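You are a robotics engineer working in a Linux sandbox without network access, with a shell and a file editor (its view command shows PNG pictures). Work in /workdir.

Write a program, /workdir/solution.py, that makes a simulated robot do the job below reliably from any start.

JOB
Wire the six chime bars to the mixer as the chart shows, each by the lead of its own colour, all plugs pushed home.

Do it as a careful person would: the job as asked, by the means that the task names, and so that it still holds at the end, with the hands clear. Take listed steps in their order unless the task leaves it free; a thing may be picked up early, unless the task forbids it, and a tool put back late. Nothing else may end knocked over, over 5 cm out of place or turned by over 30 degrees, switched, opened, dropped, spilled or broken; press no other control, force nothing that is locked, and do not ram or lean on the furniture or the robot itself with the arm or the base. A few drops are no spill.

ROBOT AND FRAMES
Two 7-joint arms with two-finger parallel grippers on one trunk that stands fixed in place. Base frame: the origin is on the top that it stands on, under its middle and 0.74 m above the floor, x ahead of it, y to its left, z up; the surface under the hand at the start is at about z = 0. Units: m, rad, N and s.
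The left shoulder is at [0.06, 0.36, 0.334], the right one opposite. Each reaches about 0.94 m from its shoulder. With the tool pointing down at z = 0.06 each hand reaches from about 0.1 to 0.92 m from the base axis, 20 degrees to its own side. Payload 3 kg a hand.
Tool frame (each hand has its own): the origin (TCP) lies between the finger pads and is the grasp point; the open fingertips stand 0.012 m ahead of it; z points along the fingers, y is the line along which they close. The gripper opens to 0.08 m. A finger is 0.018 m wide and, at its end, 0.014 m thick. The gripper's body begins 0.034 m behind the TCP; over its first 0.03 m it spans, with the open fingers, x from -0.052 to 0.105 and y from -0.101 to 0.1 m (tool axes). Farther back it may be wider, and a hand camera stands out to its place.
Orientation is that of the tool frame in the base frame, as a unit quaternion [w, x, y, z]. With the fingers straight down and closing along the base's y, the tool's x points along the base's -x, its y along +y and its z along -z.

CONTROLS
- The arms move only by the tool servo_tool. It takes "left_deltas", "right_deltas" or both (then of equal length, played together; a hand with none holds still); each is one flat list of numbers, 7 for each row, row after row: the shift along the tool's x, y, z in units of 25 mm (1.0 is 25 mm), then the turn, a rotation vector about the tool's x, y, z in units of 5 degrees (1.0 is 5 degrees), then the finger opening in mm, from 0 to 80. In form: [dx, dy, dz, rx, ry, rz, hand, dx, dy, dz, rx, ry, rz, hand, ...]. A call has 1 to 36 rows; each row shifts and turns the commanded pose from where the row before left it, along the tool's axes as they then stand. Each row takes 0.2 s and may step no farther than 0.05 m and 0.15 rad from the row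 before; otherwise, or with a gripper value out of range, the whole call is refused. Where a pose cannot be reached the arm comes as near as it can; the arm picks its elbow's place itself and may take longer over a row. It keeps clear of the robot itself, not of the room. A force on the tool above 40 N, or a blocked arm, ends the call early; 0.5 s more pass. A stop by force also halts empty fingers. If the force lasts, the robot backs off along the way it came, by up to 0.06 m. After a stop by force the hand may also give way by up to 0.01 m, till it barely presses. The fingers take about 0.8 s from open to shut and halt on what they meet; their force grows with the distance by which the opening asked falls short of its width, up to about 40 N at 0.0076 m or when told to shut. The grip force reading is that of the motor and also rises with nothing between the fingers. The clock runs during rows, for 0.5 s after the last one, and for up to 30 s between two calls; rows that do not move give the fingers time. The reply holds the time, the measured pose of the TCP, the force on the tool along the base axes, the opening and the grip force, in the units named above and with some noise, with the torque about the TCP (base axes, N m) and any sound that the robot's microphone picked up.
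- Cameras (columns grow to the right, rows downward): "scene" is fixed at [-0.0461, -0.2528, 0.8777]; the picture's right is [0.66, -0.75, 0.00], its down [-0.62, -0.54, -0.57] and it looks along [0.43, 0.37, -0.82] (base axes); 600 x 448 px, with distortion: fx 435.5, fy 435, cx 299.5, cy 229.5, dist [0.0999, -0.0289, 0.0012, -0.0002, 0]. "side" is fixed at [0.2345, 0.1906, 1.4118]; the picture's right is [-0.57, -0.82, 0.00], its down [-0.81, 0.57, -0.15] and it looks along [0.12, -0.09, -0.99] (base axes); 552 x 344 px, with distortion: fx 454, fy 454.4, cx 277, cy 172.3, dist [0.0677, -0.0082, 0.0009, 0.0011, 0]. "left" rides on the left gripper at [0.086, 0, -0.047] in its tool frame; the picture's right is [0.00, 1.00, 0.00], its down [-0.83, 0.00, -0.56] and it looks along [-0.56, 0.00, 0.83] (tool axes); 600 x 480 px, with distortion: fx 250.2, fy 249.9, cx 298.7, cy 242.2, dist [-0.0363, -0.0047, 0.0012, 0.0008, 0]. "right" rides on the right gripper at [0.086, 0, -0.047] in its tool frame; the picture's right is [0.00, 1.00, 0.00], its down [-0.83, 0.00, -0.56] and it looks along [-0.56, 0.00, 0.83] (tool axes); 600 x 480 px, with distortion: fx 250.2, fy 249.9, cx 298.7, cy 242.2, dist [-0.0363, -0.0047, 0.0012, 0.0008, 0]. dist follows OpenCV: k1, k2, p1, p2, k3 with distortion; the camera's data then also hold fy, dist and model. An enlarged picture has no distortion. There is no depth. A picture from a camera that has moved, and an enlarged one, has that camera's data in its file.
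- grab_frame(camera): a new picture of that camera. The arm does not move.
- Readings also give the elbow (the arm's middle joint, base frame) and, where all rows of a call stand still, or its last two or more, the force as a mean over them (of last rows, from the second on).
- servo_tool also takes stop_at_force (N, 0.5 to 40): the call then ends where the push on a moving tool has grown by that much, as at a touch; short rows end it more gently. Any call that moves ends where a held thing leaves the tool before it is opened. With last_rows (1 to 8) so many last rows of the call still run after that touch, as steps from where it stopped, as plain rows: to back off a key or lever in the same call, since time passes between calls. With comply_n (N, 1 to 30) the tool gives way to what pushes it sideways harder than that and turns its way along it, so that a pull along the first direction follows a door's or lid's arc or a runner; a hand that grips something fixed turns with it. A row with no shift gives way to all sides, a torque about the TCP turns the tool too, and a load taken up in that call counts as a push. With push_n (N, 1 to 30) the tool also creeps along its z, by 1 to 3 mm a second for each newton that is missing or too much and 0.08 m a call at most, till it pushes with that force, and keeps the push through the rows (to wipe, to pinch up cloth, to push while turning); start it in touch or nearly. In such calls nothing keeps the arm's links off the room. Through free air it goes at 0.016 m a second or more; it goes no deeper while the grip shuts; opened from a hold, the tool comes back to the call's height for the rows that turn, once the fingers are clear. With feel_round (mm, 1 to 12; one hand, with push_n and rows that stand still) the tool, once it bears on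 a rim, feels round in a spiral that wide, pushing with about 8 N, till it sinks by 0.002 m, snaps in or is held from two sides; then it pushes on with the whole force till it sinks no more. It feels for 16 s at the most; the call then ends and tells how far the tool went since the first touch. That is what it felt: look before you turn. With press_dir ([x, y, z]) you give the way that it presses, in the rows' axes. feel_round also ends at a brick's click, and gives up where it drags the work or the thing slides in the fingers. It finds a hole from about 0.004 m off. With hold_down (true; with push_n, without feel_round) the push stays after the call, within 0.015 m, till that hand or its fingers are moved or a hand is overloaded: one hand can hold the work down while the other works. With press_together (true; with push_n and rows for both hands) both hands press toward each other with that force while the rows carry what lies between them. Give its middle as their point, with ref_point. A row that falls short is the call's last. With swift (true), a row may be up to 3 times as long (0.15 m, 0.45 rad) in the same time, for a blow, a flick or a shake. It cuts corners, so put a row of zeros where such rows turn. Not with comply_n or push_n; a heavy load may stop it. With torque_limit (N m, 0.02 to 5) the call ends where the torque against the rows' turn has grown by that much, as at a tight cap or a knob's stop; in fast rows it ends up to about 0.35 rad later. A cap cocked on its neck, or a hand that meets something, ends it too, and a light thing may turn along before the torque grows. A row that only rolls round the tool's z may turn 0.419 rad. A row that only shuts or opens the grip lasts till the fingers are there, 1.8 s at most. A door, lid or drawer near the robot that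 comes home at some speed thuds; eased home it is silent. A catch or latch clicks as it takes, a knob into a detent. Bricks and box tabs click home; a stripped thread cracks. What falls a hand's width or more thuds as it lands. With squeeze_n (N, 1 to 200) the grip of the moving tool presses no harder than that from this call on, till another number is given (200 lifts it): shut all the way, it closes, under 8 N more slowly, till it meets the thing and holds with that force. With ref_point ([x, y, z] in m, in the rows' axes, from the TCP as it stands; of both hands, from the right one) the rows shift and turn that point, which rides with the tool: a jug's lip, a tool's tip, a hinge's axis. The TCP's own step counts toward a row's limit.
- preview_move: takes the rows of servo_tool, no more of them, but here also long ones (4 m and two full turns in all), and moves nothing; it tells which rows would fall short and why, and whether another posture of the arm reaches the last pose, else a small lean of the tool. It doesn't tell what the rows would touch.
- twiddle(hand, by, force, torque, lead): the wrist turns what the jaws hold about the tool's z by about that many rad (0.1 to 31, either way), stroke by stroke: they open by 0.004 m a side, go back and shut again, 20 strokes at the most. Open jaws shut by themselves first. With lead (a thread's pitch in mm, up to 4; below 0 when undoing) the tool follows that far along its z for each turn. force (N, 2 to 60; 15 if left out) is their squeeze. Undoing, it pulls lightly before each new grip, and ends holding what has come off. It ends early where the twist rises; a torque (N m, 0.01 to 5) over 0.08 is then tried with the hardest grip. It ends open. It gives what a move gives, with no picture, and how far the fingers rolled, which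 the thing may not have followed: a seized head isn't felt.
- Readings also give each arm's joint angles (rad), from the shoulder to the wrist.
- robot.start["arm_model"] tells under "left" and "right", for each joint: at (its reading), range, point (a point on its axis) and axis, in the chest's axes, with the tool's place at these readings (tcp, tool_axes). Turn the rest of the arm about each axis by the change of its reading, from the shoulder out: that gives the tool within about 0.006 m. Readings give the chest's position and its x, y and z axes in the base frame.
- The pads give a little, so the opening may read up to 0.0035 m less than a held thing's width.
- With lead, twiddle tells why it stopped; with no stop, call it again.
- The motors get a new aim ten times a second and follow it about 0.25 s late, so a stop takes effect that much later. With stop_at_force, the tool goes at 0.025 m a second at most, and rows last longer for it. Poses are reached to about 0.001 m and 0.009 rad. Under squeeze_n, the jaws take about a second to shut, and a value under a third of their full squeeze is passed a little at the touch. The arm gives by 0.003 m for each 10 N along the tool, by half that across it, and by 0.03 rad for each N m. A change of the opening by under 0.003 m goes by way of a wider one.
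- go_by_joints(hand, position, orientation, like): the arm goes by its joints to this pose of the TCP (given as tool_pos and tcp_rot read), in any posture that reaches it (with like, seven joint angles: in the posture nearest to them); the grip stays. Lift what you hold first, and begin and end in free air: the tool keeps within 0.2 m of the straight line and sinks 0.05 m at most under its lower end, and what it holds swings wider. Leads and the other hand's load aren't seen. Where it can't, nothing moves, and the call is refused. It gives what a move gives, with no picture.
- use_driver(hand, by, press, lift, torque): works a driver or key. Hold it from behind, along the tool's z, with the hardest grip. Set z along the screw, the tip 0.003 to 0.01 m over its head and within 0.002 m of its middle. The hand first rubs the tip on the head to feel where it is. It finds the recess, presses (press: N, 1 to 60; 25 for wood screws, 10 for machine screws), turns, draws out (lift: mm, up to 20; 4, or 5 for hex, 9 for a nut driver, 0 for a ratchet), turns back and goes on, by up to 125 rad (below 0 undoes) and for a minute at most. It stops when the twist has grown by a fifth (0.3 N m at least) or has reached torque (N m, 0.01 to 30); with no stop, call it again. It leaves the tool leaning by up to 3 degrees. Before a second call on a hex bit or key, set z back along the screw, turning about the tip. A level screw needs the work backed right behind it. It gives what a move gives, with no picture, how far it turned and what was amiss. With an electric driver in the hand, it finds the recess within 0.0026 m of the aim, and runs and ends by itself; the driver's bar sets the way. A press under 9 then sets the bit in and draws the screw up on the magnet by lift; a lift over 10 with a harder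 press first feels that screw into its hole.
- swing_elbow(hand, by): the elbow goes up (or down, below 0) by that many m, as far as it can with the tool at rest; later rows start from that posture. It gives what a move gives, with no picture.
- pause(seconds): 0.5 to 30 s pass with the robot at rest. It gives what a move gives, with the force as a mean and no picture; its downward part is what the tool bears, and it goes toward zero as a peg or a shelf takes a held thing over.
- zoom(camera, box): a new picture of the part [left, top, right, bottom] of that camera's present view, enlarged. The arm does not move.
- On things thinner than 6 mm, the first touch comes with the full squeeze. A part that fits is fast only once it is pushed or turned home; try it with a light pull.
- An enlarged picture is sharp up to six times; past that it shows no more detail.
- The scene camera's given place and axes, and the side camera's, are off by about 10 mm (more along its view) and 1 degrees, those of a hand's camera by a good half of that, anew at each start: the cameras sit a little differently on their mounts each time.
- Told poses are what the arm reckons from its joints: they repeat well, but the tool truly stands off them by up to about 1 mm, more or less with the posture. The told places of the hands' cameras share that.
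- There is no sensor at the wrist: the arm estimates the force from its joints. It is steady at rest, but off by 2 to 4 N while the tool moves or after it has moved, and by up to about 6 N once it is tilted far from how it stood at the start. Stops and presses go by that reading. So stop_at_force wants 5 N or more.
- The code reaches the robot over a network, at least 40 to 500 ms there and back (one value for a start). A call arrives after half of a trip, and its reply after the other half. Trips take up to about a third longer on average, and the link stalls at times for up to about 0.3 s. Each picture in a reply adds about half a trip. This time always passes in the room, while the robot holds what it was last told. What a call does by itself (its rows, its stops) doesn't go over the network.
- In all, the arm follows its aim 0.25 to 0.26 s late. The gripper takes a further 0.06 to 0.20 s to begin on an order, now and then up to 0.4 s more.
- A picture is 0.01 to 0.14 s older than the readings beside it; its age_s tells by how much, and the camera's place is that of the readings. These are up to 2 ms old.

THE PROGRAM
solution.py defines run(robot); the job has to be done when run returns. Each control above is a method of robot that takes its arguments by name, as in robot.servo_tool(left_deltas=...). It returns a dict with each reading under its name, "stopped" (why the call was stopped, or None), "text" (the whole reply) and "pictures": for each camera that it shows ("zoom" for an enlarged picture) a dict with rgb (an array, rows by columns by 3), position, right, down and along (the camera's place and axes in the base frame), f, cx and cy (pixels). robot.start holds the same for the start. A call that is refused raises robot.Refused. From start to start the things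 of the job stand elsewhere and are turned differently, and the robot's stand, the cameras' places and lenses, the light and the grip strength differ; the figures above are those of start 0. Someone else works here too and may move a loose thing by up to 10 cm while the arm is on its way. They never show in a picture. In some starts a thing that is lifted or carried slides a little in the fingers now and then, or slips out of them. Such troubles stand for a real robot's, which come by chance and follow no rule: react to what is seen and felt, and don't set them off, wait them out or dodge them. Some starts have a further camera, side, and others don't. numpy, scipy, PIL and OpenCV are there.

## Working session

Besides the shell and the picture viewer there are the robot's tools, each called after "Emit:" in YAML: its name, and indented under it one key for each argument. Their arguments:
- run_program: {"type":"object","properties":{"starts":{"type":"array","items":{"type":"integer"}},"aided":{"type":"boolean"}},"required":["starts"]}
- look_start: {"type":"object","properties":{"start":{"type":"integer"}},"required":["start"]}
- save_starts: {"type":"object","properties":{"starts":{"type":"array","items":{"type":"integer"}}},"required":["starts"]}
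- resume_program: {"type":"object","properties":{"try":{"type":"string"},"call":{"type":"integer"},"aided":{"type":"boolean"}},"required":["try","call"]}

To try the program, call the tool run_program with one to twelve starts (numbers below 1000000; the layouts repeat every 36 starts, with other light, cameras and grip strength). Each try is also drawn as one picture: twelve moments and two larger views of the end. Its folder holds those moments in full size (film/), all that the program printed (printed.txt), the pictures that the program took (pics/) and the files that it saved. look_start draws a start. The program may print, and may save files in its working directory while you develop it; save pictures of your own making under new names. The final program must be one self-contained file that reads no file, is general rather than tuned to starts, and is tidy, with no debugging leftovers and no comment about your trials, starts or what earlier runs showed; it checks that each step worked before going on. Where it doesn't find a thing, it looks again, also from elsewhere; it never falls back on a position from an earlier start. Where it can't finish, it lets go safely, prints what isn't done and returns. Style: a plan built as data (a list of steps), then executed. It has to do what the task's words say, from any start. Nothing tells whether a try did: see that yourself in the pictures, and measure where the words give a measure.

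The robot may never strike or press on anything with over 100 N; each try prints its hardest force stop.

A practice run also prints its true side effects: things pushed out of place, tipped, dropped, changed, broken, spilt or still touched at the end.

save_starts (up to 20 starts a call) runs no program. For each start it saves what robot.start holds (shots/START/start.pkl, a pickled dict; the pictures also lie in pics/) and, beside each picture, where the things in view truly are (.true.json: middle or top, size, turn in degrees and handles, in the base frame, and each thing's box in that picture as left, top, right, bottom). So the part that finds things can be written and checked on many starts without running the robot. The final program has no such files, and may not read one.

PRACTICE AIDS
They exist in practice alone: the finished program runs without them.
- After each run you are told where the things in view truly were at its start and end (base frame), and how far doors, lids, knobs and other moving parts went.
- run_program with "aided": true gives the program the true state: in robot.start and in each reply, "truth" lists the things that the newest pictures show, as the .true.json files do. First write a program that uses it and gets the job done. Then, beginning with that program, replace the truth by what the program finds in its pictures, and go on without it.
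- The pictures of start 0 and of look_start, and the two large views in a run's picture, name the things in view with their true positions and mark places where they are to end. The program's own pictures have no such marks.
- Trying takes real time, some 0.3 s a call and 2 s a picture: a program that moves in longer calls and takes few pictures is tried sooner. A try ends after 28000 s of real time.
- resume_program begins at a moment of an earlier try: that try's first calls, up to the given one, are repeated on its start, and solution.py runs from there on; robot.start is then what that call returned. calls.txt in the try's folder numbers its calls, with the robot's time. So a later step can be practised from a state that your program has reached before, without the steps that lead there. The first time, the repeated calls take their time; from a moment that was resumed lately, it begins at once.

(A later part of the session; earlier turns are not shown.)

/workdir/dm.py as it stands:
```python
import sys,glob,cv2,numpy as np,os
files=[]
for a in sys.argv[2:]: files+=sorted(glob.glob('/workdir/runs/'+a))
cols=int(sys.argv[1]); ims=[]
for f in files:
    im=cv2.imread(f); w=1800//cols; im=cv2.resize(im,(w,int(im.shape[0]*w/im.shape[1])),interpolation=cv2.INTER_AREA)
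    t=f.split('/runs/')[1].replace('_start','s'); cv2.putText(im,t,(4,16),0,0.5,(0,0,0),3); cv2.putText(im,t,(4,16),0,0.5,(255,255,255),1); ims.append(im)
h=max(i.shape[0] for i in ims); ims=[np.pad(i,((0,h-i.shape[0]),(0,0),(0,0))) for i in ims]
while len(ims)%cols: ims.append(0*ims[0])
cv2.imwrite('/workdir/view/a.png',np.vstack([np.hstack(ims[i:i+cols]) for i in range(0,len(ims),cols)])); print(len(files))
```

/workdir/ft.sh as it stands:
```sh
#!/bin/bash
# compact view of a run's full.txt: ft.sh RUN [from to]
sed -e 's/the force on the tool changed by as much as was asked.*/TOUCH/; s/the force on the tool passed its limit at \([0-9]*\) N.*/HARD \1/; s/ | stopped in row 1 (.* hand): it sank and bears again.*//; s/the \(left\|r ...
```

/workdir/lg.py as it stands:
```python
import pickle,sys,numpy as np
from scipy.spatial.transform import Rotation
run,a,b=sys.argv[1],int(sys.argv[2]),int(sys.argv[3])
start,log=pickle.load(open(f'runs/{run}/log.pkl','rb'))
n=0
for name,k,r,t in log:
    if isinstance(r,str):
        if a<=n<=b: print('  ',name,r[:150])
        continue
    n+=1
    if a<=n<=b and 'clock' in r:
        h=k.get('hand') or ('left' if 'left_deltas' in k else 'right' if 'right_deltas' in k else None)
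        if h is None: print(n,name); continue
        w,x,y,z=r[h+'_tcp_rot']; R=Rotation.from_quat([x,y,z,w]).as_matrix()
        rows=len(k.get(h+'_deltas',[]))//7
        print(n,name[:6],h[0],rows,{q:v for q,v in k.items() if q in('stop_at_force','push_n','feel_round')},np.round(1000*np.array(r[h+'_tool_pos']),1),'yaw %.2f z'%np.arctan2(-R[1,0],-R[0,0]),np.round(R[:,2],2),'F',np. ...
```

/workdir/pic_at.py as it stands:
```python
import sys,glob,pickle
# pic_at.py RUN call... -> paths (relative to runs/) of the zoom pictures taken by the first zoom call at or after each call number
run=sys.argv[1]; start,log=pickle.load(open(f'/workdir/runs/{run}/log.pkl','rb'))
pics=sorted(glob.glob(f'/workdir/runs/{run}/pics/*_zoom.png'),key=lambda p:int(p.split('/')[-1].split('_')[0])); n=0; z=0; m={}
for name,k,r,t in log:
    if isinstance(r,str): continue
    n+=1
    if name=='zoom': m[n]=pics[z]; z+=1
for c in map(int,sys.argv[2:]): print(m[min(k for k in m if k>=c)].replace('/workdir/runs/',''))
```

Emit:
run_program:
  starts: [108,111,112,113,118,120,122,125,129,131,133,134]

```text
start 108: the program ran to its end; ended at 3861 s after 1638 calls; force stops 0; side effects: none; picture: runs/018_start108/film.png
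truly, at the start (base frame, m): red pickup lead middle [0.438, 0.226, 0.003]; red jack plug middle [0.434, 0.464, 0.007], turned 178.0 degrees; red jack plug middle [0.441, -0.012, 0.007], turned 176.0 degrees; orange pickup lead middle [0.296, 0.224, 0.003]; orange jack plug middle [0.295, 0.462, 0.007], turned 166.0 degrees; orange jack plug middle [0.297, -0.014, 0.007], turned 5.0 degrees; yellow pickup lead middle [0.39, 0.191, 0.003]; yellow jack plug middle [0.388, 0.428, 0.007], turned -179.0 degrees; yellow jack plug middle [0.396, -0.046, 0.007], turned -6.0 degrees; green pickup lead middle [0.369, 0.029, 0.004]; green jack plug middle [0.304, -0.198, 0.007], turned 167.0 degrees; green jack plug middle [0.42, 0.257, 0.007], turned -2.0 degrees; blue pickup lead middle [0.375, 0.056, 0.004]; blue jack plug middle [0.377, -0.181, 0.007], turned -180.0 degrees; blue jack plug middle [0.365, 0.292, 0.007], turned -2.0 degrees; purple pickup lead middle [0.212, 0.049, 0.003]
truly, at the end (base frame, m): red pickup lead middle [0.341, 0.276, 0.015]; red jack plug middle [0.453, 0.42, 0.036], turned -86.0 degrees; red jack plug middle [0.453, 0.153, 0.036], turned -93.0 degrees; orange pickup lead middle [0.341, 0.211, 0.02]; orange jack plug middle [0.453, 0.35, 0.036], turned -88.0 degrees; orange jack plug middle [0.453, 0.083, 0.036], turned 92.0 degrees; yellow pickup lead middle [0.383, 0.193, 0.029]; yellow jack plug middle [0.453, 0.28, 0.036], turned -90.0 degrees; yellow jack plug middle [0.453, 0.188, 0.036], turned -90.0 degrees; green pickup lead middle [0.42, -0.081, 0.016]; green jack plug middle [0.453, -0.08, 0.036], turned -88.0 degrees; green jack plug middle [0.453, 0.012, 0.036], turned -87.0 degrees; blue pickup lead middle [0.34, -0.014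, 0.017]; blue jack plug middle [0.449, -0.15, 0.036], turned -80.0 degrees; blue jack plug middle [0.453, 0.117, 0.036], turned 90.0 degrees; purple pickup lead middle [0.341, -0.09, 0.019]
301 wire the yellow lead: the fingers didn't get down beside the yellow plug
567 wire the blue lead: the blue plug won't go home in the blue bar
616 wire the blue lead: the blue plug won't go home in the blue bar
665 wire the blue lead: the blue plug won't go home in the blue bar
714 wire the blue lead: the blue plug won't go home in the blue bar
763 wire the blue lead: the blue plug won't go home in the blue bar
812 wire the blue lead: the blue plug won't go home in the blue bar
1047 wire the blue lead: the blue plug won't go home in the blue bar
1096 wire the blue lead: the blue plug won't go home in the blue bar
1145 wire the blue lead: the blue plug won't go home in the blue bar
1194 wire the blue lead: the blue plug won't go home in the blue bar
1243 wire the blue lead: the blue plug won't go home in the blue bar
1292 wire the blue lead: the blue plug won't go home in the blue bar
1367 wire the blue lead: the blue plug won't go home in the blue bar
1416 wire the blue lead: the blue plug won't go home in the blue bar
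1465 wire the blue lead: the blue plug won't go home in the blue bar
1514 wire the blue lead: the blue plug won't go home in the blue bar
1563 wire the blue lead: the blue plug won't go home in the blue bar
1612 wire the blue lead: the blue plug won't go home in the blue bar
1638 Not plugged in: the blue bar.
1638 real time 4447, in calls 4367

start 111: the program ran to its end; ended at 1776 s after 1047 calls; force stops 2, the hardest at 40 N; side effects: none; picture: runs/018_start111/film.png
truly, at the start (base frame, m): red pickup lead middle [0.315, -0.179, 0.003]; red jack plug middle [0.316, 0.059, 0.007], turned 177.0 degrees; red jack plug middle [0.314, -0.417, 0.007], turned 175.0 degrees; orange pickup lead middle [0.178, -0.144, 0.003]; orange jack plug middle [0.167, 0.094, 0.007], turned 168.0 degrees; orange jack plug middle [0.189, -0.382, 0.007], turned 7.0 degrees; yellow pickup lead middle [0.399, -0.182, 0.003]; yellow jack plug middle [0.389, 0.056, 0.007], turned 180.0 degrees; yellow jack plug middle [0.409, -0.42, 0.007], turned 176.0 degrees; green pickup lead middle [0.287, -0.28, 0.003]; green jack plug middle [0.295, -0.518, 0.007], turned 13.0 degrees; green jack plug middle [0.28, -0.042, 0.007], turned 7.0 degrees; blue pickup lead middle [0.354, -0.162, 0.003]; blue jack plug middle [0.354, -0.4, 0.007], turned 14.0 degrees; blue jack plug middle [0.354, 0.076, 0.007], turned 173.0 degrees; purple pickup lead middle [0.247, -0.08, 0.003]
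truly, at the end (base frame, m): red pickup lead middle [0.341, 0.038, 0.016]; red jack plug middle [0.453, 0.17, 0.036], turned 86.0 degrees; red jack plug middle [0.453, -0.097, 0.036], turned -91.0 degrees; orange pickup lead middle [0.34, -0.037, 0.023]; orange jack plug middle [0.453, 0.1, 0.036], turned -69.0 degrees; orange jack plug middle [0.453, -0.167, 0.036], turned -91.0 degrees; yellow pickup lead middle [0.327, -0.025, 0.018]; yellow jack plug middle [0.453, 0.03, 0.036], turned -88.0 degrees; yellow jack plug middle [0.453, -0.063, 0.036], turned -90.0 degrees; green pickup lead middle [0.324, -0.288, 0.02]; green jack plug middle [0.453, -0.33, 0.036], turned -89.0 degrees; green jack plug middle [0.453, -0.238, 0.036], turned -91.0 degrees; blue pickup lead middle [0.342, -0.261, 0.016]; blue jack plug middle [0.453, -0.4, 0.036], turned -92.0 degrees; blue jack plug middle [0.453, -0.133, 0.036], turned -57.0 degrees; purple pickup lead middle [0.406, -0.325, 0.036]
211 wire the blue lead: the right hand didn't get over the blue plug
223 wire the blue lead: the right hand didn't get over the blue plug
339 wire the green lead: the fingers didn't get the green cable
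395 wire the green lead: the right hand didn't get over the green plug
544 wire the purple lead: the purple lead is still not wired
668 wire the purple lead: the purple lead is still not wired
866 The plug has come out of input 5.
900 wire the purple lead: no room for the fingers at the purple plug
919 wire the purple lead: no room for the fingers at the purple plug
937 wire the purple lead: the fingers didn't get the purple cable
956 wire the purple lead: the fingers didn't get the purple cable
974 wire the purple lead: the fingers didn't get the purple cable
1046 All six leads are wired.
1046 real time 1958, in calls 1879

start 112: the program ran to its end; ended at 1211 s after 589 calls; force stops 0; side effects: none; picture: runs/018_start112/film.png
truly, at the start (base frame, m): red pickup lead middle [0.318, 0.112, 0.003]; red jack plug middle [0.318, 0.35, 0.007], turned 178.0 degrees; red jack plug middle [0.318, -0.126, 0.007], turned 175.0 degrees; orange pickup lead middle [0.184, -0.02, 0.003]; orange jack plug middle [0.134, 0.213, 0.007], turned 178.0 degrees; orange jack plug middle [0.235, -0.252, 0.007], turned 17.0 degrees; yellow pickup lead middle [0.402, 0.083, 0.003]; yellow jack plug middle [0.395, 0.321, 0.007], turned 179.0 degrees; yellow jack plug middle [0.411, -0.155, 0.007], turned 175.0 degrees; green pickup lead middle [0.282, 0.088, 0.003]; green jack plug middle [0.282, -0.15, 0.007], turned 11.0 degrees; green jack plug middle [0.282, 0.326, 0.007], turned 5.0 degrees; blue pickup lead middle [0.366, 0.057, 0.003]; blue jack plug middle [0.371, -0.181, 0.007], turned 14.0 degrees; blue jack plug middle [0.36, 0.295, 0.007], turned 173.0 degrees; purple pickup lead middle [0.257, 0.209, 0.003]
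truly, at the end (base frame, m): red pickup lead middle [0.403, 0.243, 0.029]; red jack plug middle [0.453, 0.42, 0.036], turned 89.0 degrees; red jack plug middle [0.453, 0.153, 0.036], turned -87.0 degrees; orange pickup lead middle [0.34, 0.213, 0.022]; orange jack plug middle [0.453, 0.35, 0.036], turned -90.0 degrees; orange jack plug middle [0.453, 0.083, 0.036], turned -93.0 degrees; yellow pickup lead middle [0.323, 0.231, 0.017]; yellow jack plug middle [0.453, 0.28, 0.036], turned -89.0 degrees; yellow jack plug middle [0.453, 0.187, 0.036], turned -90.0 degrees; green pickup lead middle [0.323, -0.032, 0.018]; green jack plug middle [0.453, -0.08, 0.036], turned -95.0 degrees; green jack plug middle [0.453, 0.012, 0.036], turned -88.0 degrees; blue pickup lead middle [0.349, -0.001, 0.014]; blue jack plug middle [0.453, -0.15, 0.036], turned 94.0 degrees; blue jack plug middle [0.453, 0.118, 0.036], turned 76.0 degrees; purple pickup lead middle [0.341, -0.09, 0.017]
233 wire the blue lead: the fingers didn't get the blue cable
247 wire the blue lead: the fingers didn't get the blue cable
586 All six leads are wired.
586 real time 1363, in calls 1321

start 113: the program ran to its end; ended at 973 s after 528 calls; force stops 0; side effects: none; picture: runs/018_start113/film.png
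truly, at the start (base frame, m): red pickup lead middle [0.318, 0.012, 0.003]; red jack plug middle [0.318, 0.25, 0.007], turned 178.0 degrees; red jack plug middle [0.318, -0.226, 0.007], turned 175.0 degrees; orange pickup lead middle [0.17, 0.02, 0.003]; orange jack plug middle [0.137, 0.256, 0.007], turned 174.0 degrees; orange jack plug middle [0.204, -0.216, 0.007], turned 13.0 degrees; yellow pickup lead middle [0.394, -0.102, 0.003]; yellow jack plug middle [0.359, 0.133, 0.007], turned 12.0 degrees; yellow jack plug middle [0.411, -0.34, 0.007], turned -178.0 degrees; green pickup lead middle [0.287, -0.022, 0.003]; green jack plug middle [0.287, -0.26, 0.007], turned 12.0 degrees; green jack plug middle [0.287, 0.216, 0.007], turned 6.0 degrees; blue pickup lead middle [0.408, 0.041, 0.003]; blue jack plug middle [0.422, -0.197, 0.007], turned 17.0 degrees; blue jack plug middle [0.394, 0.278, 0.007], turned 49.0 degrees; purple pickup lead middle [0.253, 0.001, 0.003]
truly, at the end (base frame, m): red pickup lead middle [0.341, 0.19, 0.019]; red jack plug middle [0.453, 0.32, 0.036], turned -73.0 degrees; red jack plug middle [0.453, 0.052, 0.036], turned -90.0 degrees; orange pickup lead middle [0.34, 0.112, 0.022]; orange jack plug middle [0.453, 0.25, 0.036], turned -91.0 degrees; orange jack plug middle [0.453, -0.018, 0.036], turned -90.0 degrees; yellow pickup lead middle [0.337, 0.104, 0.015]; yellow jack plug middle [0.453, 0.18, 0.036], turned -86.0 degrees; yellow jack plug middle [0.453, 0.087, 0.036], turned -89.0 degrees; green pickup lead middle [0.323, -0.133, 0.021]; green jack plug middle [0.453, -0.18, 0.036], turned -89.0 degrees; green jack plug middle [0.453, -0.087, 0.036], turned 90.0 degrees; blue pickup lead middle [0.356, -0.09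, 0.021]; blue jack plug middle [0.453, -0.25, 0.036], turned 91.0 degrees; blue jack plug middle [0.453, 0.018, 0.036], turned -89.0 degrees; purple pickup lead middle [0.34, -0.189, 0.026]
528 All six leads are wired.
528 real time 1147, in calls 1111

start 118: the program ran to its end; ended at 943 s after 561 calls; force stops 0; side effects: none; picture: runs/018_start118/film.png
truly, at the start (base frame, m): red pickup lead middle [0.317, -0.038, 0.003]; red jack plug middle [0.318, 0.2, 0.007], turned 177.0 degrees; red jack plug middle [0.316, -0.276, 0.007], turned 175.0 degrees; orange pickup lead middle [0.197, -0.019, 0.003]; orange jack plug middle [0.206, 0.219, 0.007], turned 164.0 degrees; orange jack plug middle [0.189, -0.257, 0.007], turned 3.0 degrees; yellow pickup lead middle [0.423, 0.052, 0.003]; yellow jack plug middle [0.409, 0.29, 0.007], turned -180.0 degrees; yellow jack plug middle [0.437, -0.185, 0.007], turned 165.0 degrees; green pickup lead middle [0.282, -0.012, 0.003]; green jack plug middle [0.282, -0.25, 0.007], turned 11.0 degrees; green jack plug middle [0.282, 0.226, 0.007], turned 5.0 degrees; blue pickup lead middle [0.405, -0.139, 0.003]; blue jack plug middle [0.376, -0.375, 0.007], turned 173.0 degrees; blue jack plug middle [0.436, 0.096, 0.007], turned -24.0 degrees; purple pickup lead middle [0.235, -0.083, 0.003]
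truly, at the end (base frame, m): red pickup lead middle [0.341, 0.19, 0.018]; red jack plug middle [0.453, 0.32, 0.036], turned -89.0 degrees; red jack plug middle [0.453, 0.053, 0.036], turned -90.0 degrees; orange pickup lead middle [0.34, 0.114, 0.02]; orange jack plug middle [0.453, 0.25, 0.036], turned -89.0 degrees; orange jack plug middle [0.453, -0.018, 0.036], turned -90.0 degrees; yellow pickup lead middle [0.37, 0.11, 0.015]; yellow jack plug middle [0.453, 0.18, 0.036], turned -89.0 degrees; yellow jack plug middle [0.453, 0.088, 0.036], turned -90.0 degrees; green pickup lead middle [0.324, -0.142, 0.016]; green jack plug middle [0.453, -0.18, 0.036], turned -91.0 degrees; green jack plug middle [0.453, -0.087, 0.036], turned -90.0 degrees; blue pickup lead middle [0.363, -0.111, 0.015]; blue jack plug middle [0.453, -0.25, 0.036], turned 89.0 degrees; blue jack plug middle [0.453, 0.017, 0.036], turned -90.0 degrees; purple pickup lead middle [0.341, -0.185, 0.022]
561 All six leads are wired.
561 real time 1169, in calls 1130

start 120: the program ran to its end; ended at 1562 s after 951 calls; force stops 1, the hardest at 54 N; side effects: none; picture: runs/018_start120/film.png
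truly, at the start (base frame, m): red pickup lead middle [0.37, 0.224, 0.004]; red jack plug middle [0.306, 0.453, 0.007], turned -162.0 degrees; red jack plug middle [0.433, -0.006, 0.007], turned 3.0 degrees; orange pickup lead middle [0.195, -0.048, 0.003]; orange jack plug middle [0.199, 0.19, 0.007], turned 2.0 degrees; orange jack plug middle [0.182, -0.285, 0.007], turned 177.0 degrees; yellow pickup lead middle [0.414, 0.08, 0.003]; yellow jack plug middle [0.438, 0.317, 0.007], turned 169.0 degrees; yellow jack plug middle [0.393, -0.157, 0.007], turned 171.0 degrees; green pickup lead middle [0.245, 0.153, 0.003]; green jack plug middle [0.285, -0.081, 0.007], turned 20.0 degrees; green jack plug middle [0.204, 0.388, 0.007], turned 20.0 degrees; blue pickup lead middle [0.354, 0.149, 0.004]; blue jack plug middle [0.36, -0.089, 0.007], turned 2.0 degrees; blue jack plug middle [0.348, 0.387, 0.007], turned -163.0 degrees; purple pickup lead middle [0.31, 0.029, 0.003]
truly, at the end (base frame, m): red pickup lead middle [0.379, 0.248, 0.027]; red jack plug middle [0.453, 0.42, 0.036], turned -89.0 degrees; red jack plug middle [0.453, 0.152, 0.036], turned 136.0 degrees; orange pickup lead middle [0.341, 0.212, 0.018]; orange jack plug middle [0.453, 0.35, 0.036], turned -93.0 degrees; orange jack plug middle [0.453, 0.082, 0.036], turned -90.0 degrees; yellow pickup lead middle [0.388, 0.092, 0.011]; yellow jack plug middle [0.452, 0.28, 0.036], turned 89.0 degrees; yellow jack plug middle [0.419, -0.1, 0.007], turned 82.0 degrees; green pickup lead middle [0.341, -0.064, 0.046]; green jack plug middle [0.453, -0.08, 0.036], turned -95.0 degrees; green jack plug middle [0.453, 0.013, 0.036], turned -91.0 degrees; blue pickup lead middle [0.37, -0.007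, 0.014]; blue jack plug middle [0.453, -0.15, 0.036], turned 89.0 degrees; blue jack plug middle [0.453, 0.118, 0.036], turned 90.0 degrees; purple pickup lead middle [0.341, -0.09, 0.017]
127 wire the yellow lead: the fingers didn't get down beside the yellow plug
144 wire the yellow lead: the fingers didn't get down beside the yellow plug
171 wire the yellow lead: the fingers didn't get down beside the yellow plug
211 wire the yellow lead: the fingers didn't get the yellow cable
259 wire the yellow lead: the fingers didn't get the yellow cable
273 wire the yellow lead: the fingers didn't get the yellow cable
330 wire the red lead: the fingers didn't get the red cable
354 wire the red lead: the fingers didn't get the red cable
405 wire the red lead: the fingers didn't get the red cable
492 wire the blue lead: the plug was held back on its way
540 wire the blue lead: the plug was held back on its way
562 wire the blue lead: the plug was held back on its way
809 wire the yellow lead: the plug was held back on its way
825 wire the yellow lead: the fingers didn't get down beside the yellow plug
840 wire the yellow lead: no room for the fingers at the yellow plug
847 wire the yellow lead: there is no way to get at the yellow lead
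863 wire the yellow lead: there is no way to get at the yellow lead
867 wire the yellow lead: there is no way to get at the yellow lead
899 wire the yellow lead: there is no way to get at the yellow lead
906 wire the yellow lead: the left hand didn't get down to the table
913 wire the yellow lead: there is no way to get at the yellow lead
917 wire the yellow lead: there is no way to get at the yellow lead
921 wire the yellow lead: there is no way to get at the yellow lead
925 wire the yellow lead: there is no way to get at the yellow lead
950 Not plugged in: input 1.
950 real time 1729, in calls 1661

start 122: the program ran to its end; ended at 963 s after 531 calls; force stops 0; side effects: none; picture: runs/018_start122/film.png
truly, at the start (base frame, m): red pickup lead middle [0.353, 0.12, 0.004]; red jack plug middle [0.391, 0.354, 0.007], turned -11.0 degrees; red jack plug middle [0.302, -0.111, 0.007], turned 167.0 degrees; orange pickup lead middle [0.189, -0.079, 0.003]; orange jack plug middle [0.172, 0.159, 0.007], turned 170.0 degrees; orange jack plug middle [0.207, -0.316, 0.007], turned 9.0 degrees; yellow pickup lead middle [0.428, 0.033, 0.003]; yellow jack plug middle [0.442, 0.27, 0.007], turned 174.0 degrees; yellow jack plug middle [0.413, -0.205, 0.007], turned 170.0 degrees; green pickup lead middle [0.299, -0.044, 0.003]; green jack plug middle [0.296, -0.282, 0.007], turned 180.0 degrees; green jack plug middle [0.33, 0.19, 0.007], turned -18.0 degrees; blue pickup lead middle [0.344, -0.076, 0.003]; blue jack plug middle [0.336, -0.309, 0.007], turned -5.0 degrees; blue jack plug middle [0.337, 0.158, 0.007], turned -4.0 degrees; purple pickup lead middle [0.267, 0.09, 0.003]
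truly, at the end (base frame, m): red pickup lead middle [0.356, 0.173, 0.015]; red jack plug middle [0.453, 0.32, 0.036], turned -90.0 degrees; red jack plug middle [0.453, 0.052, 0.036], turned -90.0 degrees; orange pickup lead middle [0.34, 0.113, 0.024]; orange jack plug middle [0.453, 0.25, 0.036], turned 91.0 degrees; orange jack plug middle [0.453, -0.017, 0.036], turned -90.0 degrees; yellow pickup lead middle [0.328, 0.121, 0.018]; yellow jack plug middle [0.453, 0.18, 0.036], turned -89.0 degrees; yellow jack plug middle [0.453, 0.087, 0.036], turned -90.0 degrees; green pickup lead middle [0.325, -0.153, 0.019]; green jack plug middle [0.453, -0.18, 0.036], turned 90.0 degrees; green jack plug middle [0.453, -0.088, 0.036], turned 81.0 degrees; blue pickup lead middle [0.344, -0.111, 0.016]; blue jack plug middle [0.453, -0.25, 0.036], turned 92.0 degrees; blue jack plug middle [0.453, 0.017, 0.036], turned -90.0 degrees; purple pickup lead middle [0.342, -0.19, 0.016]
530 All six leads are wired.
530 real time 1318, in calls 1285

start 125: the program ran to its end; ended at 928 s after 545 calls; force stops 0; side effects: none; picture: runs/018_start125/film.png
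truly, at the start (base frame, m): red pickup lead middle [0.37, 0.115, 0.004]; red jack plug middle [0.4, 0.351, 0.007], turned -7.0 degrees; red jack plug middle [0.316, -0.114, 0.007], turned 170.0 degrees; orange pickup lead middle [0.192, -0.026, 0.003]; orange jack plug middle [0.182, 0.212, 0.007], turned 168.0 degrees; orange jack plug middle [0.203, -0.263, 0.007], turned 7.0 degrees; yellow pickup lead middle [0.423, -0.07, 0.003]; yellow jack plug middle [0.43, 0.168, 0.007], turned 175.0 degrees; yellow jack plug middle [0.416, -0.307, 0.007], turned 172.0 degrees; green pickup lead middle [0.302, -0.003, 0.005]; green jack plug middle [0.307, -0.24, 0.007], turned 2.0 degrees; green jack plug middle [0.351, 0.227, 0.007], turned 159.0 degrees; blue pickup lead middle [0.341, 0.025, 0.003]; blue jack plug middle [0.35, -0.212, 0.007], turned -3.0 degrees; blue jack plug middle [0.329, 0.261, 0.007], turned -180.0 degrees; purple pickup lead middle [0.265, 0.116, 0.003]
truly, at the end (base frame, m): red pickup lead middle [0.376, 0.145, 0.02]; red jack plug middle [0.453, 0.32, 0.036], turned 90.0 degrees; red jack plug middle [0.453, 0.052, 0.036], turned -92.0 degrees; orange pickup lead middle [0.342, 0.112, 0.018]; orange jack plug middle [0.453, 0.25, 0.036], turned -86.0 degrees; orange jack plug middle [0.453, -0.018, 0.036], turned -88.0 degrees; yellow pickup lead middle [0.372, 0.078, 0.035]; yellow jack plug middle [0.453, 0.18, 0.036], turned 89.0 degrees; yellow jack plug middle [0.453, 0.088, 0.036], turned 92.0 degrees; green pickup lead middle [0.369, -0.073, 0.021]; green jack plug middle [0.453, -0.18, 0.036], turned -91.0 degrees; green jack plug middle [0.453, -0.087, 0.036], turned -91.0 degrees; blue pickup lead middle [0.376, -0.078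, 0.022]; blue jack plug middle [0.453, -0.25, 0.036], turned -91.0 degrees; blue jack plug middle [0.453, 0.017, 0.036], turned -90.0 degrees; purple pickup lead middle [0.342, -0.19, 0.017]
545 All six leads are wired.
545 real time 1288, in calls 1249

start 129: the program ran to its end; ended at 1127 s after 557 calls; force stops 1, the hardest at 40 N; side effects: none; picture: runs/018_start129/film.png
truly, at the start (base frame, m): red pickup lead middle [0.444, 0.065, 0.004]; red jack plug middle [0.431, 0.302, 0.007], turned -179.0 degrees; red jack plug middle [0.443, -0.172, 0.007], turned -21.0 degrees; orange pickup lead middle [0.201, 0.04, 0.003]; orange jack plug middle [0.195, 0.278, 0.007], turned 10.0 degrees; orange jack plug middle [0.208, -0.197, 0.007], turned 10.0 degrees; yellow pickup lead middle [0.388, 0.043, 0.003]; yellow jack plug middle [0.385, 0.281, 0.007], turned 178.0 degrees; yellow jack plug middle [0.391, -0.195, 0.007], turned 174.0 degrees; green pickup lead middle [0.258, 0.117, 0.003]; green jack plug middle [0.285, -0.12, 0.007], turned 18.0 degrees; green jack plug middle [0.231, 0.353, 0.007], turned 12.0 degrees; blue pickup lead middle [0.439, -0.03, 0.003]; blue jack plug middle [0.45, -0.267, 0.007], turned 178.0 degrees; blue jack plug middle [0.43, 0.206, 0.011], turned -1.0 degrees; purple pickup lead middle [0.215, -0.106, 0.004]
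truly, at the end (base frame, m): red pickup lead middle [0.372, 0.146, 0.026]; red jack plug middle [0.453, 0.32, 0.036], turned -89.0 degrees; red jack plug middle [0.453, 0.052, 0.036], turned -90.0 degrees; orange pickup lead middle [0.34, 0.112, 0.023]; orange jack plug middle [0.453, 0.25, 0.036], turned -90.0 degrees; orange jack plug middle [0.453, -0.017, 0.036], turned -90.0 degrees; yellow pickup lead middle [0.323, 0.131, 0.018]; yellow jack plug middle [0.453, 0.18, 0.036], turned 89.0 degrees; yellow jack plug middle [0.453, 0.087, 0.036], turned -90.0 degrees; green pickup lead middle [0.353, -0.093, 0.018]; green jack plug middle [0.453, -0.18, 0.036], turned -93.0 degrees; green jack plug middle [0.453, -0.087, 0.036], turned -91.0 degrees; blue pickup lead middle [0.346, -0.101, 0.017]; blue jack plug middle [0.453, -0.25, 0.036], turned 92.0 degrees; blue jack plug middle [0.453, 0.018, 0.036], turned -90.0 degrees; purple pickup lead middle [0.35, -0.168, 0.026]
66 rake the leads clear of the row: the left hand didn't get down to the table
555 All six leads are wired.
555 real time 1296, in calls 1256

start 131: the program ran to its end; ended at 822 s after 477 calls; force stops 0; side effects: none; picture: runs/018_start131/film.png
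truly, at the start (base frame, m): red pickup lead middle [0.319, 0.198, 0.003]; red jack plug middle [0.323, 0.436, 0.007], turned 177.0 degrees; red jack plug middle [0.316, -0.04, 0.007], turned 174.0 degrees; orange pickup lead middle [0.19, 0.011, 0.003]; orange jack plug middle [0.215, 0.248, 0.007], turned 159.0 degrees; orange jack plug middle [0.164, -0.225, 0.007], turned -1.0 degrees; yellow pickup lead middle [0.424, 0.025, 0.003]; yellow jack plug middle [0.43, 0.263, 0.007], turned 176.0 degrees; yellow jack plug middle [0.419, -0.213, 0.007], turned 172.0 degrees; green pickup lead middle [0.282, 0.088, 0.003]; green jack plug middle [0.282, -0.15, 0.007], turned 10.0 degrees; green jack plug middle [0.282, 0.326, 0.007], turned 5.0 degrees; blue pickup lead middle [0.345, -0.006, 0.003]; blue jack plug middle [0.347, -0.244, 0.007], turned 13.0 degrees; blue jack plug middle [0.343, 0.232, 0.007], turned 173.0 degrees; purple pickup lead middle [0.248, 0.048, 0.003]
truly, at the end (base frame, m): red pickup lead middle [0.342, 0.29, 0.017]; red jack plug middle [0.453, 0.42, 0.036], turned -89.0 degrees; red jack plug middle [0.453, 0.152, 0.036], turned -90.0 degrees; orange pickup lead middle [0.339, 0.217, 0.02]; orange jack plug middle [0.453, 0.35, 0.036], turned 91.0 degrees; orange jack plug middle [0.453, 0.082, 0.036], turned 93.0 degrees; yellow pickup lead middle [0.334, 0.24, 0.021]; yellow jack plug middle [0.453, 0.28, 0.036], turned 84.0 degrees; yellow jack plug middle [0.453, 0.187, 0.036], turned -90.0 degrees; green pickup lead middle [0.327, -0.053, 0.016]; green jack plug middle [0.453, -0.08, 0.036], turned -96.0 degrees; green jack plug middle [0.453, 0.012, 0.036], turned -90.0 degrees; blue pickup lead middle [0.364, -0.013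, 0.014]; blue jack plug middle [0.453, -0.15, 0.036], turned 87.0 degrees; blue jack plug middle [0.453, 0.117, 0.036], turned -90.0 degrees; purple pickup lead middle [0.34, -0.09, 0.021]
477 All six leads are wired.
477 real time 1058, in calls 1026

start 133: the program ran to its end; ended at 1114 s after 649 calls; force stops 0; side effects: none; picture: runs/018_start133/film.png
truly, at the start (base frame, m): red pickup lead middle [0.318, 0.112, 0.003]; red jack plug middle [0.318, 0.35, 0.007], turned 178.0 degrees; red jack plug middle [0.318, -0.126, 0.007], turned 175.0 degrees; orange pickup lead middle [0.239, -0.008, 0.003]; orange jack plug middle [0.219, 0.229, 0.007], turned 9.0 degrees; orange jack plug middle [0.251, -0.245, 0.007], turned 10.0 degrees; yellow pickup lead middle [0.394, 0.186, 0.003]; yellow jack plug middle [0.393, 0.424, 0.007], turned 177.0 degrees; yellow jack plug middle [0.386, -0.051, 0.007], turned -106.0 degrees; green pickup lead middle [0.277, 0.108, 0.003]; green jack plug middle [0.281, -0.13, 0.007], turned 5.0 degrees; green jack plug middle [0.276, 0.346, 0.007], turned 173.0 degrees; blue pickup lead middle [0.388, 0.017, 0.003]; blue jack plug middle [0.429, -0.218, 0.007], turned 16.0 degrees; blue jack plug middle [0.347, 0.251, 0.007], turned 26.0 degrees; purple pickup lead middle [0.219, 0.101, 0.004]
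truly, at the end (base frame, m): red pickup lead middle [0.343, 0.279, 0.018]; red jack plug middle [0.453, 0.42, 0.036], turned -90.0 degrees; red jack plug middle [0.453, 0.153, 0.036], turned -90.0 degrees; orange pickup lead middle [0.366, 0.181, 0.027]; orange jack plug middle [0.453, 0.35, 0.036], turned -89.0 degrees; orange jack plug middle [0.453, 0.082, 0.036], turned 94.0 degrees; yellow pickup lead middle [0.412, 0.181, 0.023]; yellow jack plug middle [0.453, 0.28, 0.036], turned -90.0 degrees; yellow jack plug middle [0.453, 0.187, 0.036], turned -89.0 degrees; green pickup lead middle [0.323, -0.037, 0.015]; green jack plug middle [0.453, -0.08, 0.036], turned 94.0 degrees; green jack plug middle [0.453, 0.013, 0.036], turned -89.0 degrees; blue pickup lead middle [0.343, -0.01, 0.016]; blue jack plug middle [0.453, -0.15, 0.036], turned 94.0 degrees; blue jack plug middle [0.453, 0.117, 0.036], turned -87.0 degrees; purple pickup lead middle [0.347, -0.073, 0.022]
361 wire the red lead: the left hand didn't get down to the table
385 wire the red lead: the left hand didn't get down to the table
649 All six leads are wired.
649 real time 1320, in calls 1273

start 134: the program ran to its end; ended at 1321 s after 842 calls; force stops 0; side effects: none; picture: runs/018_start134/film.png
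truly, at the start (base frame, m): red pickup lead middle [0.317, -0.104, 0.003]; red jack plug middle [0.315, 0.134, 0.007], turned 178.0 degrees; red jack plug middle [0.319, -0.342, 0.007], turned 176.0 degrees; orange pickup lead middle [0.181, -0.023, 0.003]; orange jack plug middle [0.152, 0.213, 0.007], turned 173.0 degrees; orange jack plug middle [0.21, -0.259, 0.007], turned 12.0 degrees; yellow pickup lead middle [0.4, 0.019, 0.003]; yellow jack plug middle [0.363, 0.251, 0.007], turned 127.0 degrees; yellow jack plug middle [0.418, -0.214, 0.007], turned 1.0 degrees; green pickup lead middle [0.282, -0.173, 0.003]; green jack plug middle [0.286, -0.411, 0.007], turned 11.0 degrees; green jack plug middle [0.279, 0.064, 0.007], turned 14.0 degrees; blue pickup lead middle [0.382, -0.016, 0.004]; blue jack plug middle [0.363, -0.253, 0.007], turned 0.0 degrees; blue jack plug middle [0.437, 0.214, 0.007], turned 161.0 degrees; purple pickup lead middle [0.26, -0.069, 0.003]
truly, at the end (base frame, m): red pickup lead middle [0.34, 0.085, 0.016]; red jack plug middle [0.453, 0.22, 0.036], turned 86.0 degrees; red jack plug middle [0.453, -0.047, 0.036], turned -91.0 degrees; orange pickup lead middle [0.341, 0.012, 0.021]; orange jack plug middle [0.453, 0.15, 0.036], turned -85.0 degrees; orange jack plug middle [0.453, -0.118, 0.036], turned -90.0 degrees; yellow pickup lead middle [0.399, 0.036, 0.015]; yellow jack plug middle [0.453, 0.08, 0.036], turned -90.0 degrees; yellow jack plug middle [0.453, -0.013, 0.036], turned 89.0 degrees; green pickup lead middle [0.326, -0.211, 0.017]; green jack plug middle [0.453, -0.28, 0.036], turned -91.0 degrees; green jack plug middle [0.453, -0.188, 0.036], turned 83.0 degrees; blue pickup lead middle [0.342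, -0.214, 0.019]; blue jack plug middle [0.453, -0.35, 0.036], turned 88.0 degrees; blue jack plug middle [0.453, -0.083, 0.036], turned 90.0 degrees; purple pickup lead middle [0.343, -0.293, 0.021]
349 wire the green lead: the left hand didn't get over the green plug
362 wire the green lead: the left hand didn't get over the green plug
575 wire the purple lead: the fingers didn't get the purple cable
589 wire the purple lead: the fingers didn't get the purple cable
638 wire the purple lead: the fingers didn't get the purple cable
652 wire the purple lead: the fingers didn't get the purple cable
666 wire the purple lead: the fingers didn't get the purple cable
680 wire the purple lead: the fingers didn't get the purple cable
840 All six leads are wired.
840 real time 1569, in calls 1509
```

```bash
cd /workdir && ./ft.sh 018_start108 500 620 | cut -c1-170; ./py lg.py 018_start108 520 567
```

```text
508 t=864 plug the blue bar right blue [-117  -58    7] at [-123  -52    2] pitch -0.00 cost 0.5 [0 0]
  513 close blue [342.2  41.3   4.2] [ 0.703 -0.711  0.011] score 0.89
  grip [0.3387 0.0448 0.0139] 0.024 0.0 short 0.0002
  521 held blue [-3.9 -0.2  8.6] [-1.     0.001 -0.01 ] score 0.82
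   was [-4.5 -0.   7.1] scores 0.82 0.84 width 0.013
  # 525 898.2 went [0.0301, 0.0001, 0.0]
  mouth [-0.  -0.3 -0.7] gap 0.0015 [30.7  0.  -0.1] False
  528 seated blue [ 439.1 -150.4   35. ] [1. 0. 0.] score 0.61
  seated [-3. -0. -0.]
  # 533 925.0 went [0.0009, 0.0002, 0.0]
  536 seated blue [ 439.5 -150.3   35.1] [ 1.    -0.002  0.005] score 0.61
  seated [-2.6  0.1  0.1]
  # 541 951.9 went [0.0006, -0.0001, 0.0002]
  544 seated blue [ 439.2 -150.8   35.1] [1.    0.007 0.005] score 0.59
  seated [-2.9 -0.4  0.1]
  # 549 978.8 went [0.0006, -0.0003, 0.0001]
  552 seated blue [ 439.5 -150.8   35.1] [1.    0.008 0.006] score 0.56
  seated [-2.6 -0.4  0.1]
  # 557 1005.6 went [0.0006, 0.0, 0.0001]
  560 seated blue [ 439.5 -150.8   35.1] [1.    0.003 0.005] score 0.56
  seated [-2.6 -0.4  0.1]
  # 565 1032.6 went [0.0006, 0.0002, 0.0]
wire the blue lead: the blue plug won't go home in the blue bar
  577 seated blue [ 439.6 -150.5   35.1] [1.    0.004 0.005] score 0.56
  seated [-2.5 -0.2  0.1]
  # 582 1070.4 went [0.0007, 0.0001, 0.0001]
  585 seated blue [ 439.4 -150.3   35.1] [ 1.    -0.002  0.005] score 0.61
  seated [-2.7  0.1  0.1]
  # 590 1097.2 went [0.0006, 0.0, 0.0001]
  593 seated blue [ 439.8 -150.4   35.1] [ 1.    -0.005  0.005] score 0.61
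  seated [-2.4 -0.   0.1]
  # 598 1123.8 went [0.0005, 0.0001, 0.0001]
  601 seated blue [ 439.1 -150.4   35.1] [ 1.    -0.004  0.007] score 0.59
  seated [-3.  -0.1  0.1]
  # 606 1150.3 went [0.0007, -0.0006, 0.0]
  609 seated blue [ 439.2 -150.5   35.1] [1.    0.003 0.006] score 0.59
  seated [-3.  -0.1  0.1]
  # 614 1177.0 went [0.0006, 0.0, 0.0]
wire the blue lead: the blue plug won't go home in the blue bar
520 servo_ r 2 {'stop_at_force': 12} [382.4 -80.3  70.9] yaw -0.01 z [-0.01  0.   -1.  ] F [-1. -1.  0.] T [ 0.2  0.1 -0.2] w 0.013 
522 servo_ r 6 {'stop_at_force': 12} [ 383.3 -150.1   43.7] yaw -0.01 z [-0.01  0.   -1.  ] F [-2. -1.  1.] T [0.2 0.1 0.2] w 0.013 
524 servo_ r 5 {'stop_at_force': 10} [ 405.7 -150.4   42.8] yaw -0.01 z [-0.01  0.   -1.  ] F [-4. -2.  0.] T [ 0.2  0.  -0. ] w 0.013 
525 servo_ r 1 {'push_n': 28, 'feel_round': 4} [ 437.  -150.4   42.8] yaw 0.01 z [-0.03 -0.01 -1.  ] F [-4.  1. -0.] T [0.2 0.1 0. ] w 0.0131 stopped in row 1 (right hand): it sank a
526 servo_ r 2 {} [ 437.5 -150.7   43.1] yaw 0.01 z [-0.03 -0.01 -1.  ] F [-1. -1.  0.] T [0.2 0.1 0. ] w 0.0211 
527 servo_ r 7 {} [ 437.1 -150.4  109.5] yaw 0.01 z [-0.03 -0.01 -1.  ] F [-1. -2. -1.] T [ 0.3 -0.  -0. ] w 0.0211 
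529 servo_ r 1 {} [ 432.7 -150.3   80.3] yaw 0.00 z [ 0. -0. -1.] F [ 0. -1. -0.] T [ 0.3  0.1 -0.1] w 0.0211 
530 servo_ r 2 {} [ 432.2 -150.6   64.9] yaw 0.00 z [ 0. -0. -1.] F [-1. -1.  1.] T [ 0.2  0.  -0. ] w 0.0211 
531 servo_ r 8 {'stop_at_force': 8} [ 432.9 -150.6   40.8] yaw 0.00 z [ 0. -0. -1.] F [-1. -1.  2.] T [ 0.2  0.2 -0.1] w 0.0211 
532 servo_ r 4 {} [ 432.9 -150.5   40.8] yaw 0.00 z [ 0. -0. -1.] F [-2. -1.  2.] T [ 0.2  0.1 -0.1] w 0.0129 
533 servo_ r 1 {'push_n': 28, 'feel_round': 1} [ 433.9 -150.3   41.1] yaw -0.00 z [-0.   -0.01 -1.  ] F [-10.  -0.  -0.] T [0.2 0.  0. ] w 0.0128 
534 servo_ r 2 {} [ 433.8 -150.3   41.1] yaw -0.00 z [-0.   -0.01 -1.  ] F [-2. -1. -1.] T [ 0.2 -0.1  0. ] w 0.0208 
535 servo_ r 7 {} [ 436.9 -151.3  111.8] yaw -0.00 z [ 0.  0. -1.] F [-1. -1.  0.] T [0.2 0.2 0. ] w 0.0208 
537 servo_ r 1 {} [ 436.4 -151.5   81.7] yaw -0.00 z [ 0.01  0.01 -1.  ] F [-1. -2.  1.] T [0.5 0.1 0.1] w 0.0208 
538 servo_ r 2 {} [ 436.  -150.7   66.3] yaw -0.00 z [ 0.    0.01 -1.  ] F [ 0. -2.  1.] T [0.5 0.3 0.1] w 0.0208 
539 servo_ r 8 {'stop_at_force': 8} [ 436.2 -150.7   42.8] yaw -0.00 z [ 0.    0.01 -1.  ] F [-1. -2.  2.] T [0.4 0.  0. ] w 0.0208 
540 servo_ r 4 {} [ 436.2 -150.8   42.8] yaw -0.00 z [ 0.    0.01 -1.  ] F [-1. -2.  2.] T [0.4 0.1 0. ] w 0.0131 
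541 servo_ r 1 {'push_n': 28, 'feel_round': 1} [ 436.9 -150.7   42.8] yaw 0.01 z [-0.01  0.03 -1.  ] F [-11.  -0.  -1.] T [ 0.2  0.1 -0.1] w 0.0131 
542 servo_ r 2 {} [ 436.9 -150.7   42.7] yaw 0.01 z [-0.    0.03 -1.  ] F [-2. -1.  0.] T [ 0.2 -0.  -0.1] w 0.0211 
543 servo_ r 7 {} [ 439.6 -149.2  111.8] yaw 0.01 z [ 0.    0.01 -1.  ] F [-0. -1.  0.] T [ 0.2  0.  -0. ] w 0.0211 
545 servo_ r 1 {} [ 436.3 -149.5   82.4] yaw -0.00 z [ 0.01 -0.01 -1.  ] F [-1. -1.  2.] T [0.2 0.1 0.2] w 0.0211 
546 servo_ r 2 {} [ 436.  -149.8   67.4] yaw -0.00 z [ 0.01 -0.01 -1.  ] F [-0. -1.  1.] T [0.1 0.1 0.1] w 0.0211 
547 servo_ r 8 {'stop_at_force': 8} [ 436.2 -150.6   43.3] yaw -0.00 z [ 0.01 -0.01 -1.  ] F [-2. -1.  1.] T [ 0.2 -0.2 -0. ] w 0.0211 
548 servo_ r 4 {} [ 436.2 -150.5   43.3] yaw -0.00 z [ 0.01 -0.01 -1.  ] F [-2. -1.  1.] T [ 0.2 -0.2 -0. ] w 0.0131 
549 servo_ r 1 {'push_n': 28, 'feel_round': 1} [ 436.7 -150.7   43.5] yaw 0.00 z [ 0.    0.01 -1.  ] F [-10.   2.  -1.] T [0.5 0.  0.2] w 0.0131 
550 servo_ r 2 {} [ 436.7 -150.7   43.5] yaw 0.00 z [ 0.01  0.01 -1.  ] F [-1. -2. -1.] T [0.4 0.1 0.1] w 0.0211 
551 servo_ r 7 {} [ 440.  -150.1  111.7] yaw -0.01 z [ 0.01 -0.01 -1.  ] F [ 0. -1. -1.] T [0.3 0.1 0. ] w 0.0211 
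553 servo_ r 1 {} [ 437.3 -150.4   81.8] yaw -0.01 z [ 0.   -0.02 -1.  ] F [-1. -1.  0.] T [0.2 0.  0. ] w 0.0211 
554 servo_ r 2 {} [ 436.7 -150.6   65.9] yaw -0.00 z [ 0.   -0.02 -1.  ] F [-0. -1.  1.] T [0.3 0.  0. ] w 0.0211 
555 servo_ r 8 {'stop_at_force': 8} [ 437.4 -151.3   42. ] yaw -0.00 z [ 0.   -0.02 -1.  ] F [-1. -1.  1.] T [ 0.3  0.2 -0.1] w 0.0211 
556 servo_ r 4 {} [ 437.3 -150.4   41.9] yaw -0.00 z [ 0.01 -0.02 -1.  ] F [-2.  1.  2.] T [0.4 0.1 0.1] w 0.0131 
557 servo_ r 1 {'push_n': 28, 'feel_round': 1} [ 437.8 -150.4   42.1] yaw 0.00 z [ 0.   -0.03 -1.  ] F [-7.  1.  0.] T [0.2 0.3 0.1] w 0.0131 
558 servo_ r 2 {} [ 437.8 -150.4   42.1] yaw 0.00 z [ 0.   -0.03 -1.  ] F [-0. -2.  1.] T [0.2 0.2 0.1] w 0.0211 
559 servo_ r 7 {} [ 440.3 -151.7  110.9] yaw -0.01 z [ 0.01 -0.02 -1.  ] F [-1. -1. -2.] T [0.4 0.  0. ] w 0.0211 
561 servo_ r 1 {} [ 435.2 -151.6   81.3] yaw -0.01 z [ 0.    0.01 -1.  ] F [-2. -0.  0.] T [ 0.2 -0.1  0.1] w 0.0211 
562 servo_ r 2 {} [ 435.2 -151.7   65.5] yaw -0.01 z [ 0.    0.01 -1.  ] F [-0. -1.  0.] T [ 0.2  0.  -0.1] w 0.0211 
563 servo_ r 8 {'stop_at_force': 8} [ 435.7 -151.3   41.9] yaw -0.01 z [ 0.    0.01 -1.  ] F [-1. -2.  0.] T [0.3 0.1 0. ] w 0.0211 
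564 servo_ r 4 {} [ 435.7 -150.7   41.9] yaw -0.00 z [ 0.    0.01 -1.  ] F [-2.  1.  0.] T [0.3 0.  0.1] w 0.0131 
565 servo_ r 1 {'push_n': 28, 'feel_round': 1} [ 436.3 -150.6   42.2] yaw -0.00 z [ 0.  0. -1.] F [-10.  -1.   1.] T [0.3 0.  0.1] w 0.0131 
566 servo_ r 2 {} [ 436.3 -150.6   42.1] yaw -0.00 z [ 0.  0. -1.] F [-2. -1.  0.] T [0.3 0.  0. ] w 0.0211 
567 servo_ r 7 {} [ 438.9 -151.   111. ] yaw -0.01 z [ 0.01  0.   -1.  ] F [-2. -0. -0.] T [ 0.1  0.  -0.1] w 0.0211 
```

```bash
cd /workdir && python3 dm.py 3 018_start108/map508.png 018_start108/dbg521_held.jpg $(python3 pic_at.py 018_start108 523) 018_start108/dbg528_seated.jpg 018_start108/dbg609_seated.jpg $(python3 pic_at.py 018_start108 571); grep -A1 "# 525\|# 533" runs/018_start108/full.txt | cut -c1-420
```

```text
6
  # 525 898.2 servo_tool the right tool went since the first touch: [0.0301, 0.0001, 0.0] | stopped in row 1 (right hand): it sank and bears again, or is held from two sides; the commanded pose is now the measured one
  mouth [-0.  -0.3 -0.7] gap 0.0015 [30.7  0.  -0.1] False
--
  # 533 925.0 servo_tool the right tool went since the first touch: [0.0009, 0.0002, 0.0]
  536 seated blue [ 439.5 -150.3   35.1] [ 1.    -0.002  0.005] score 0.61
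```

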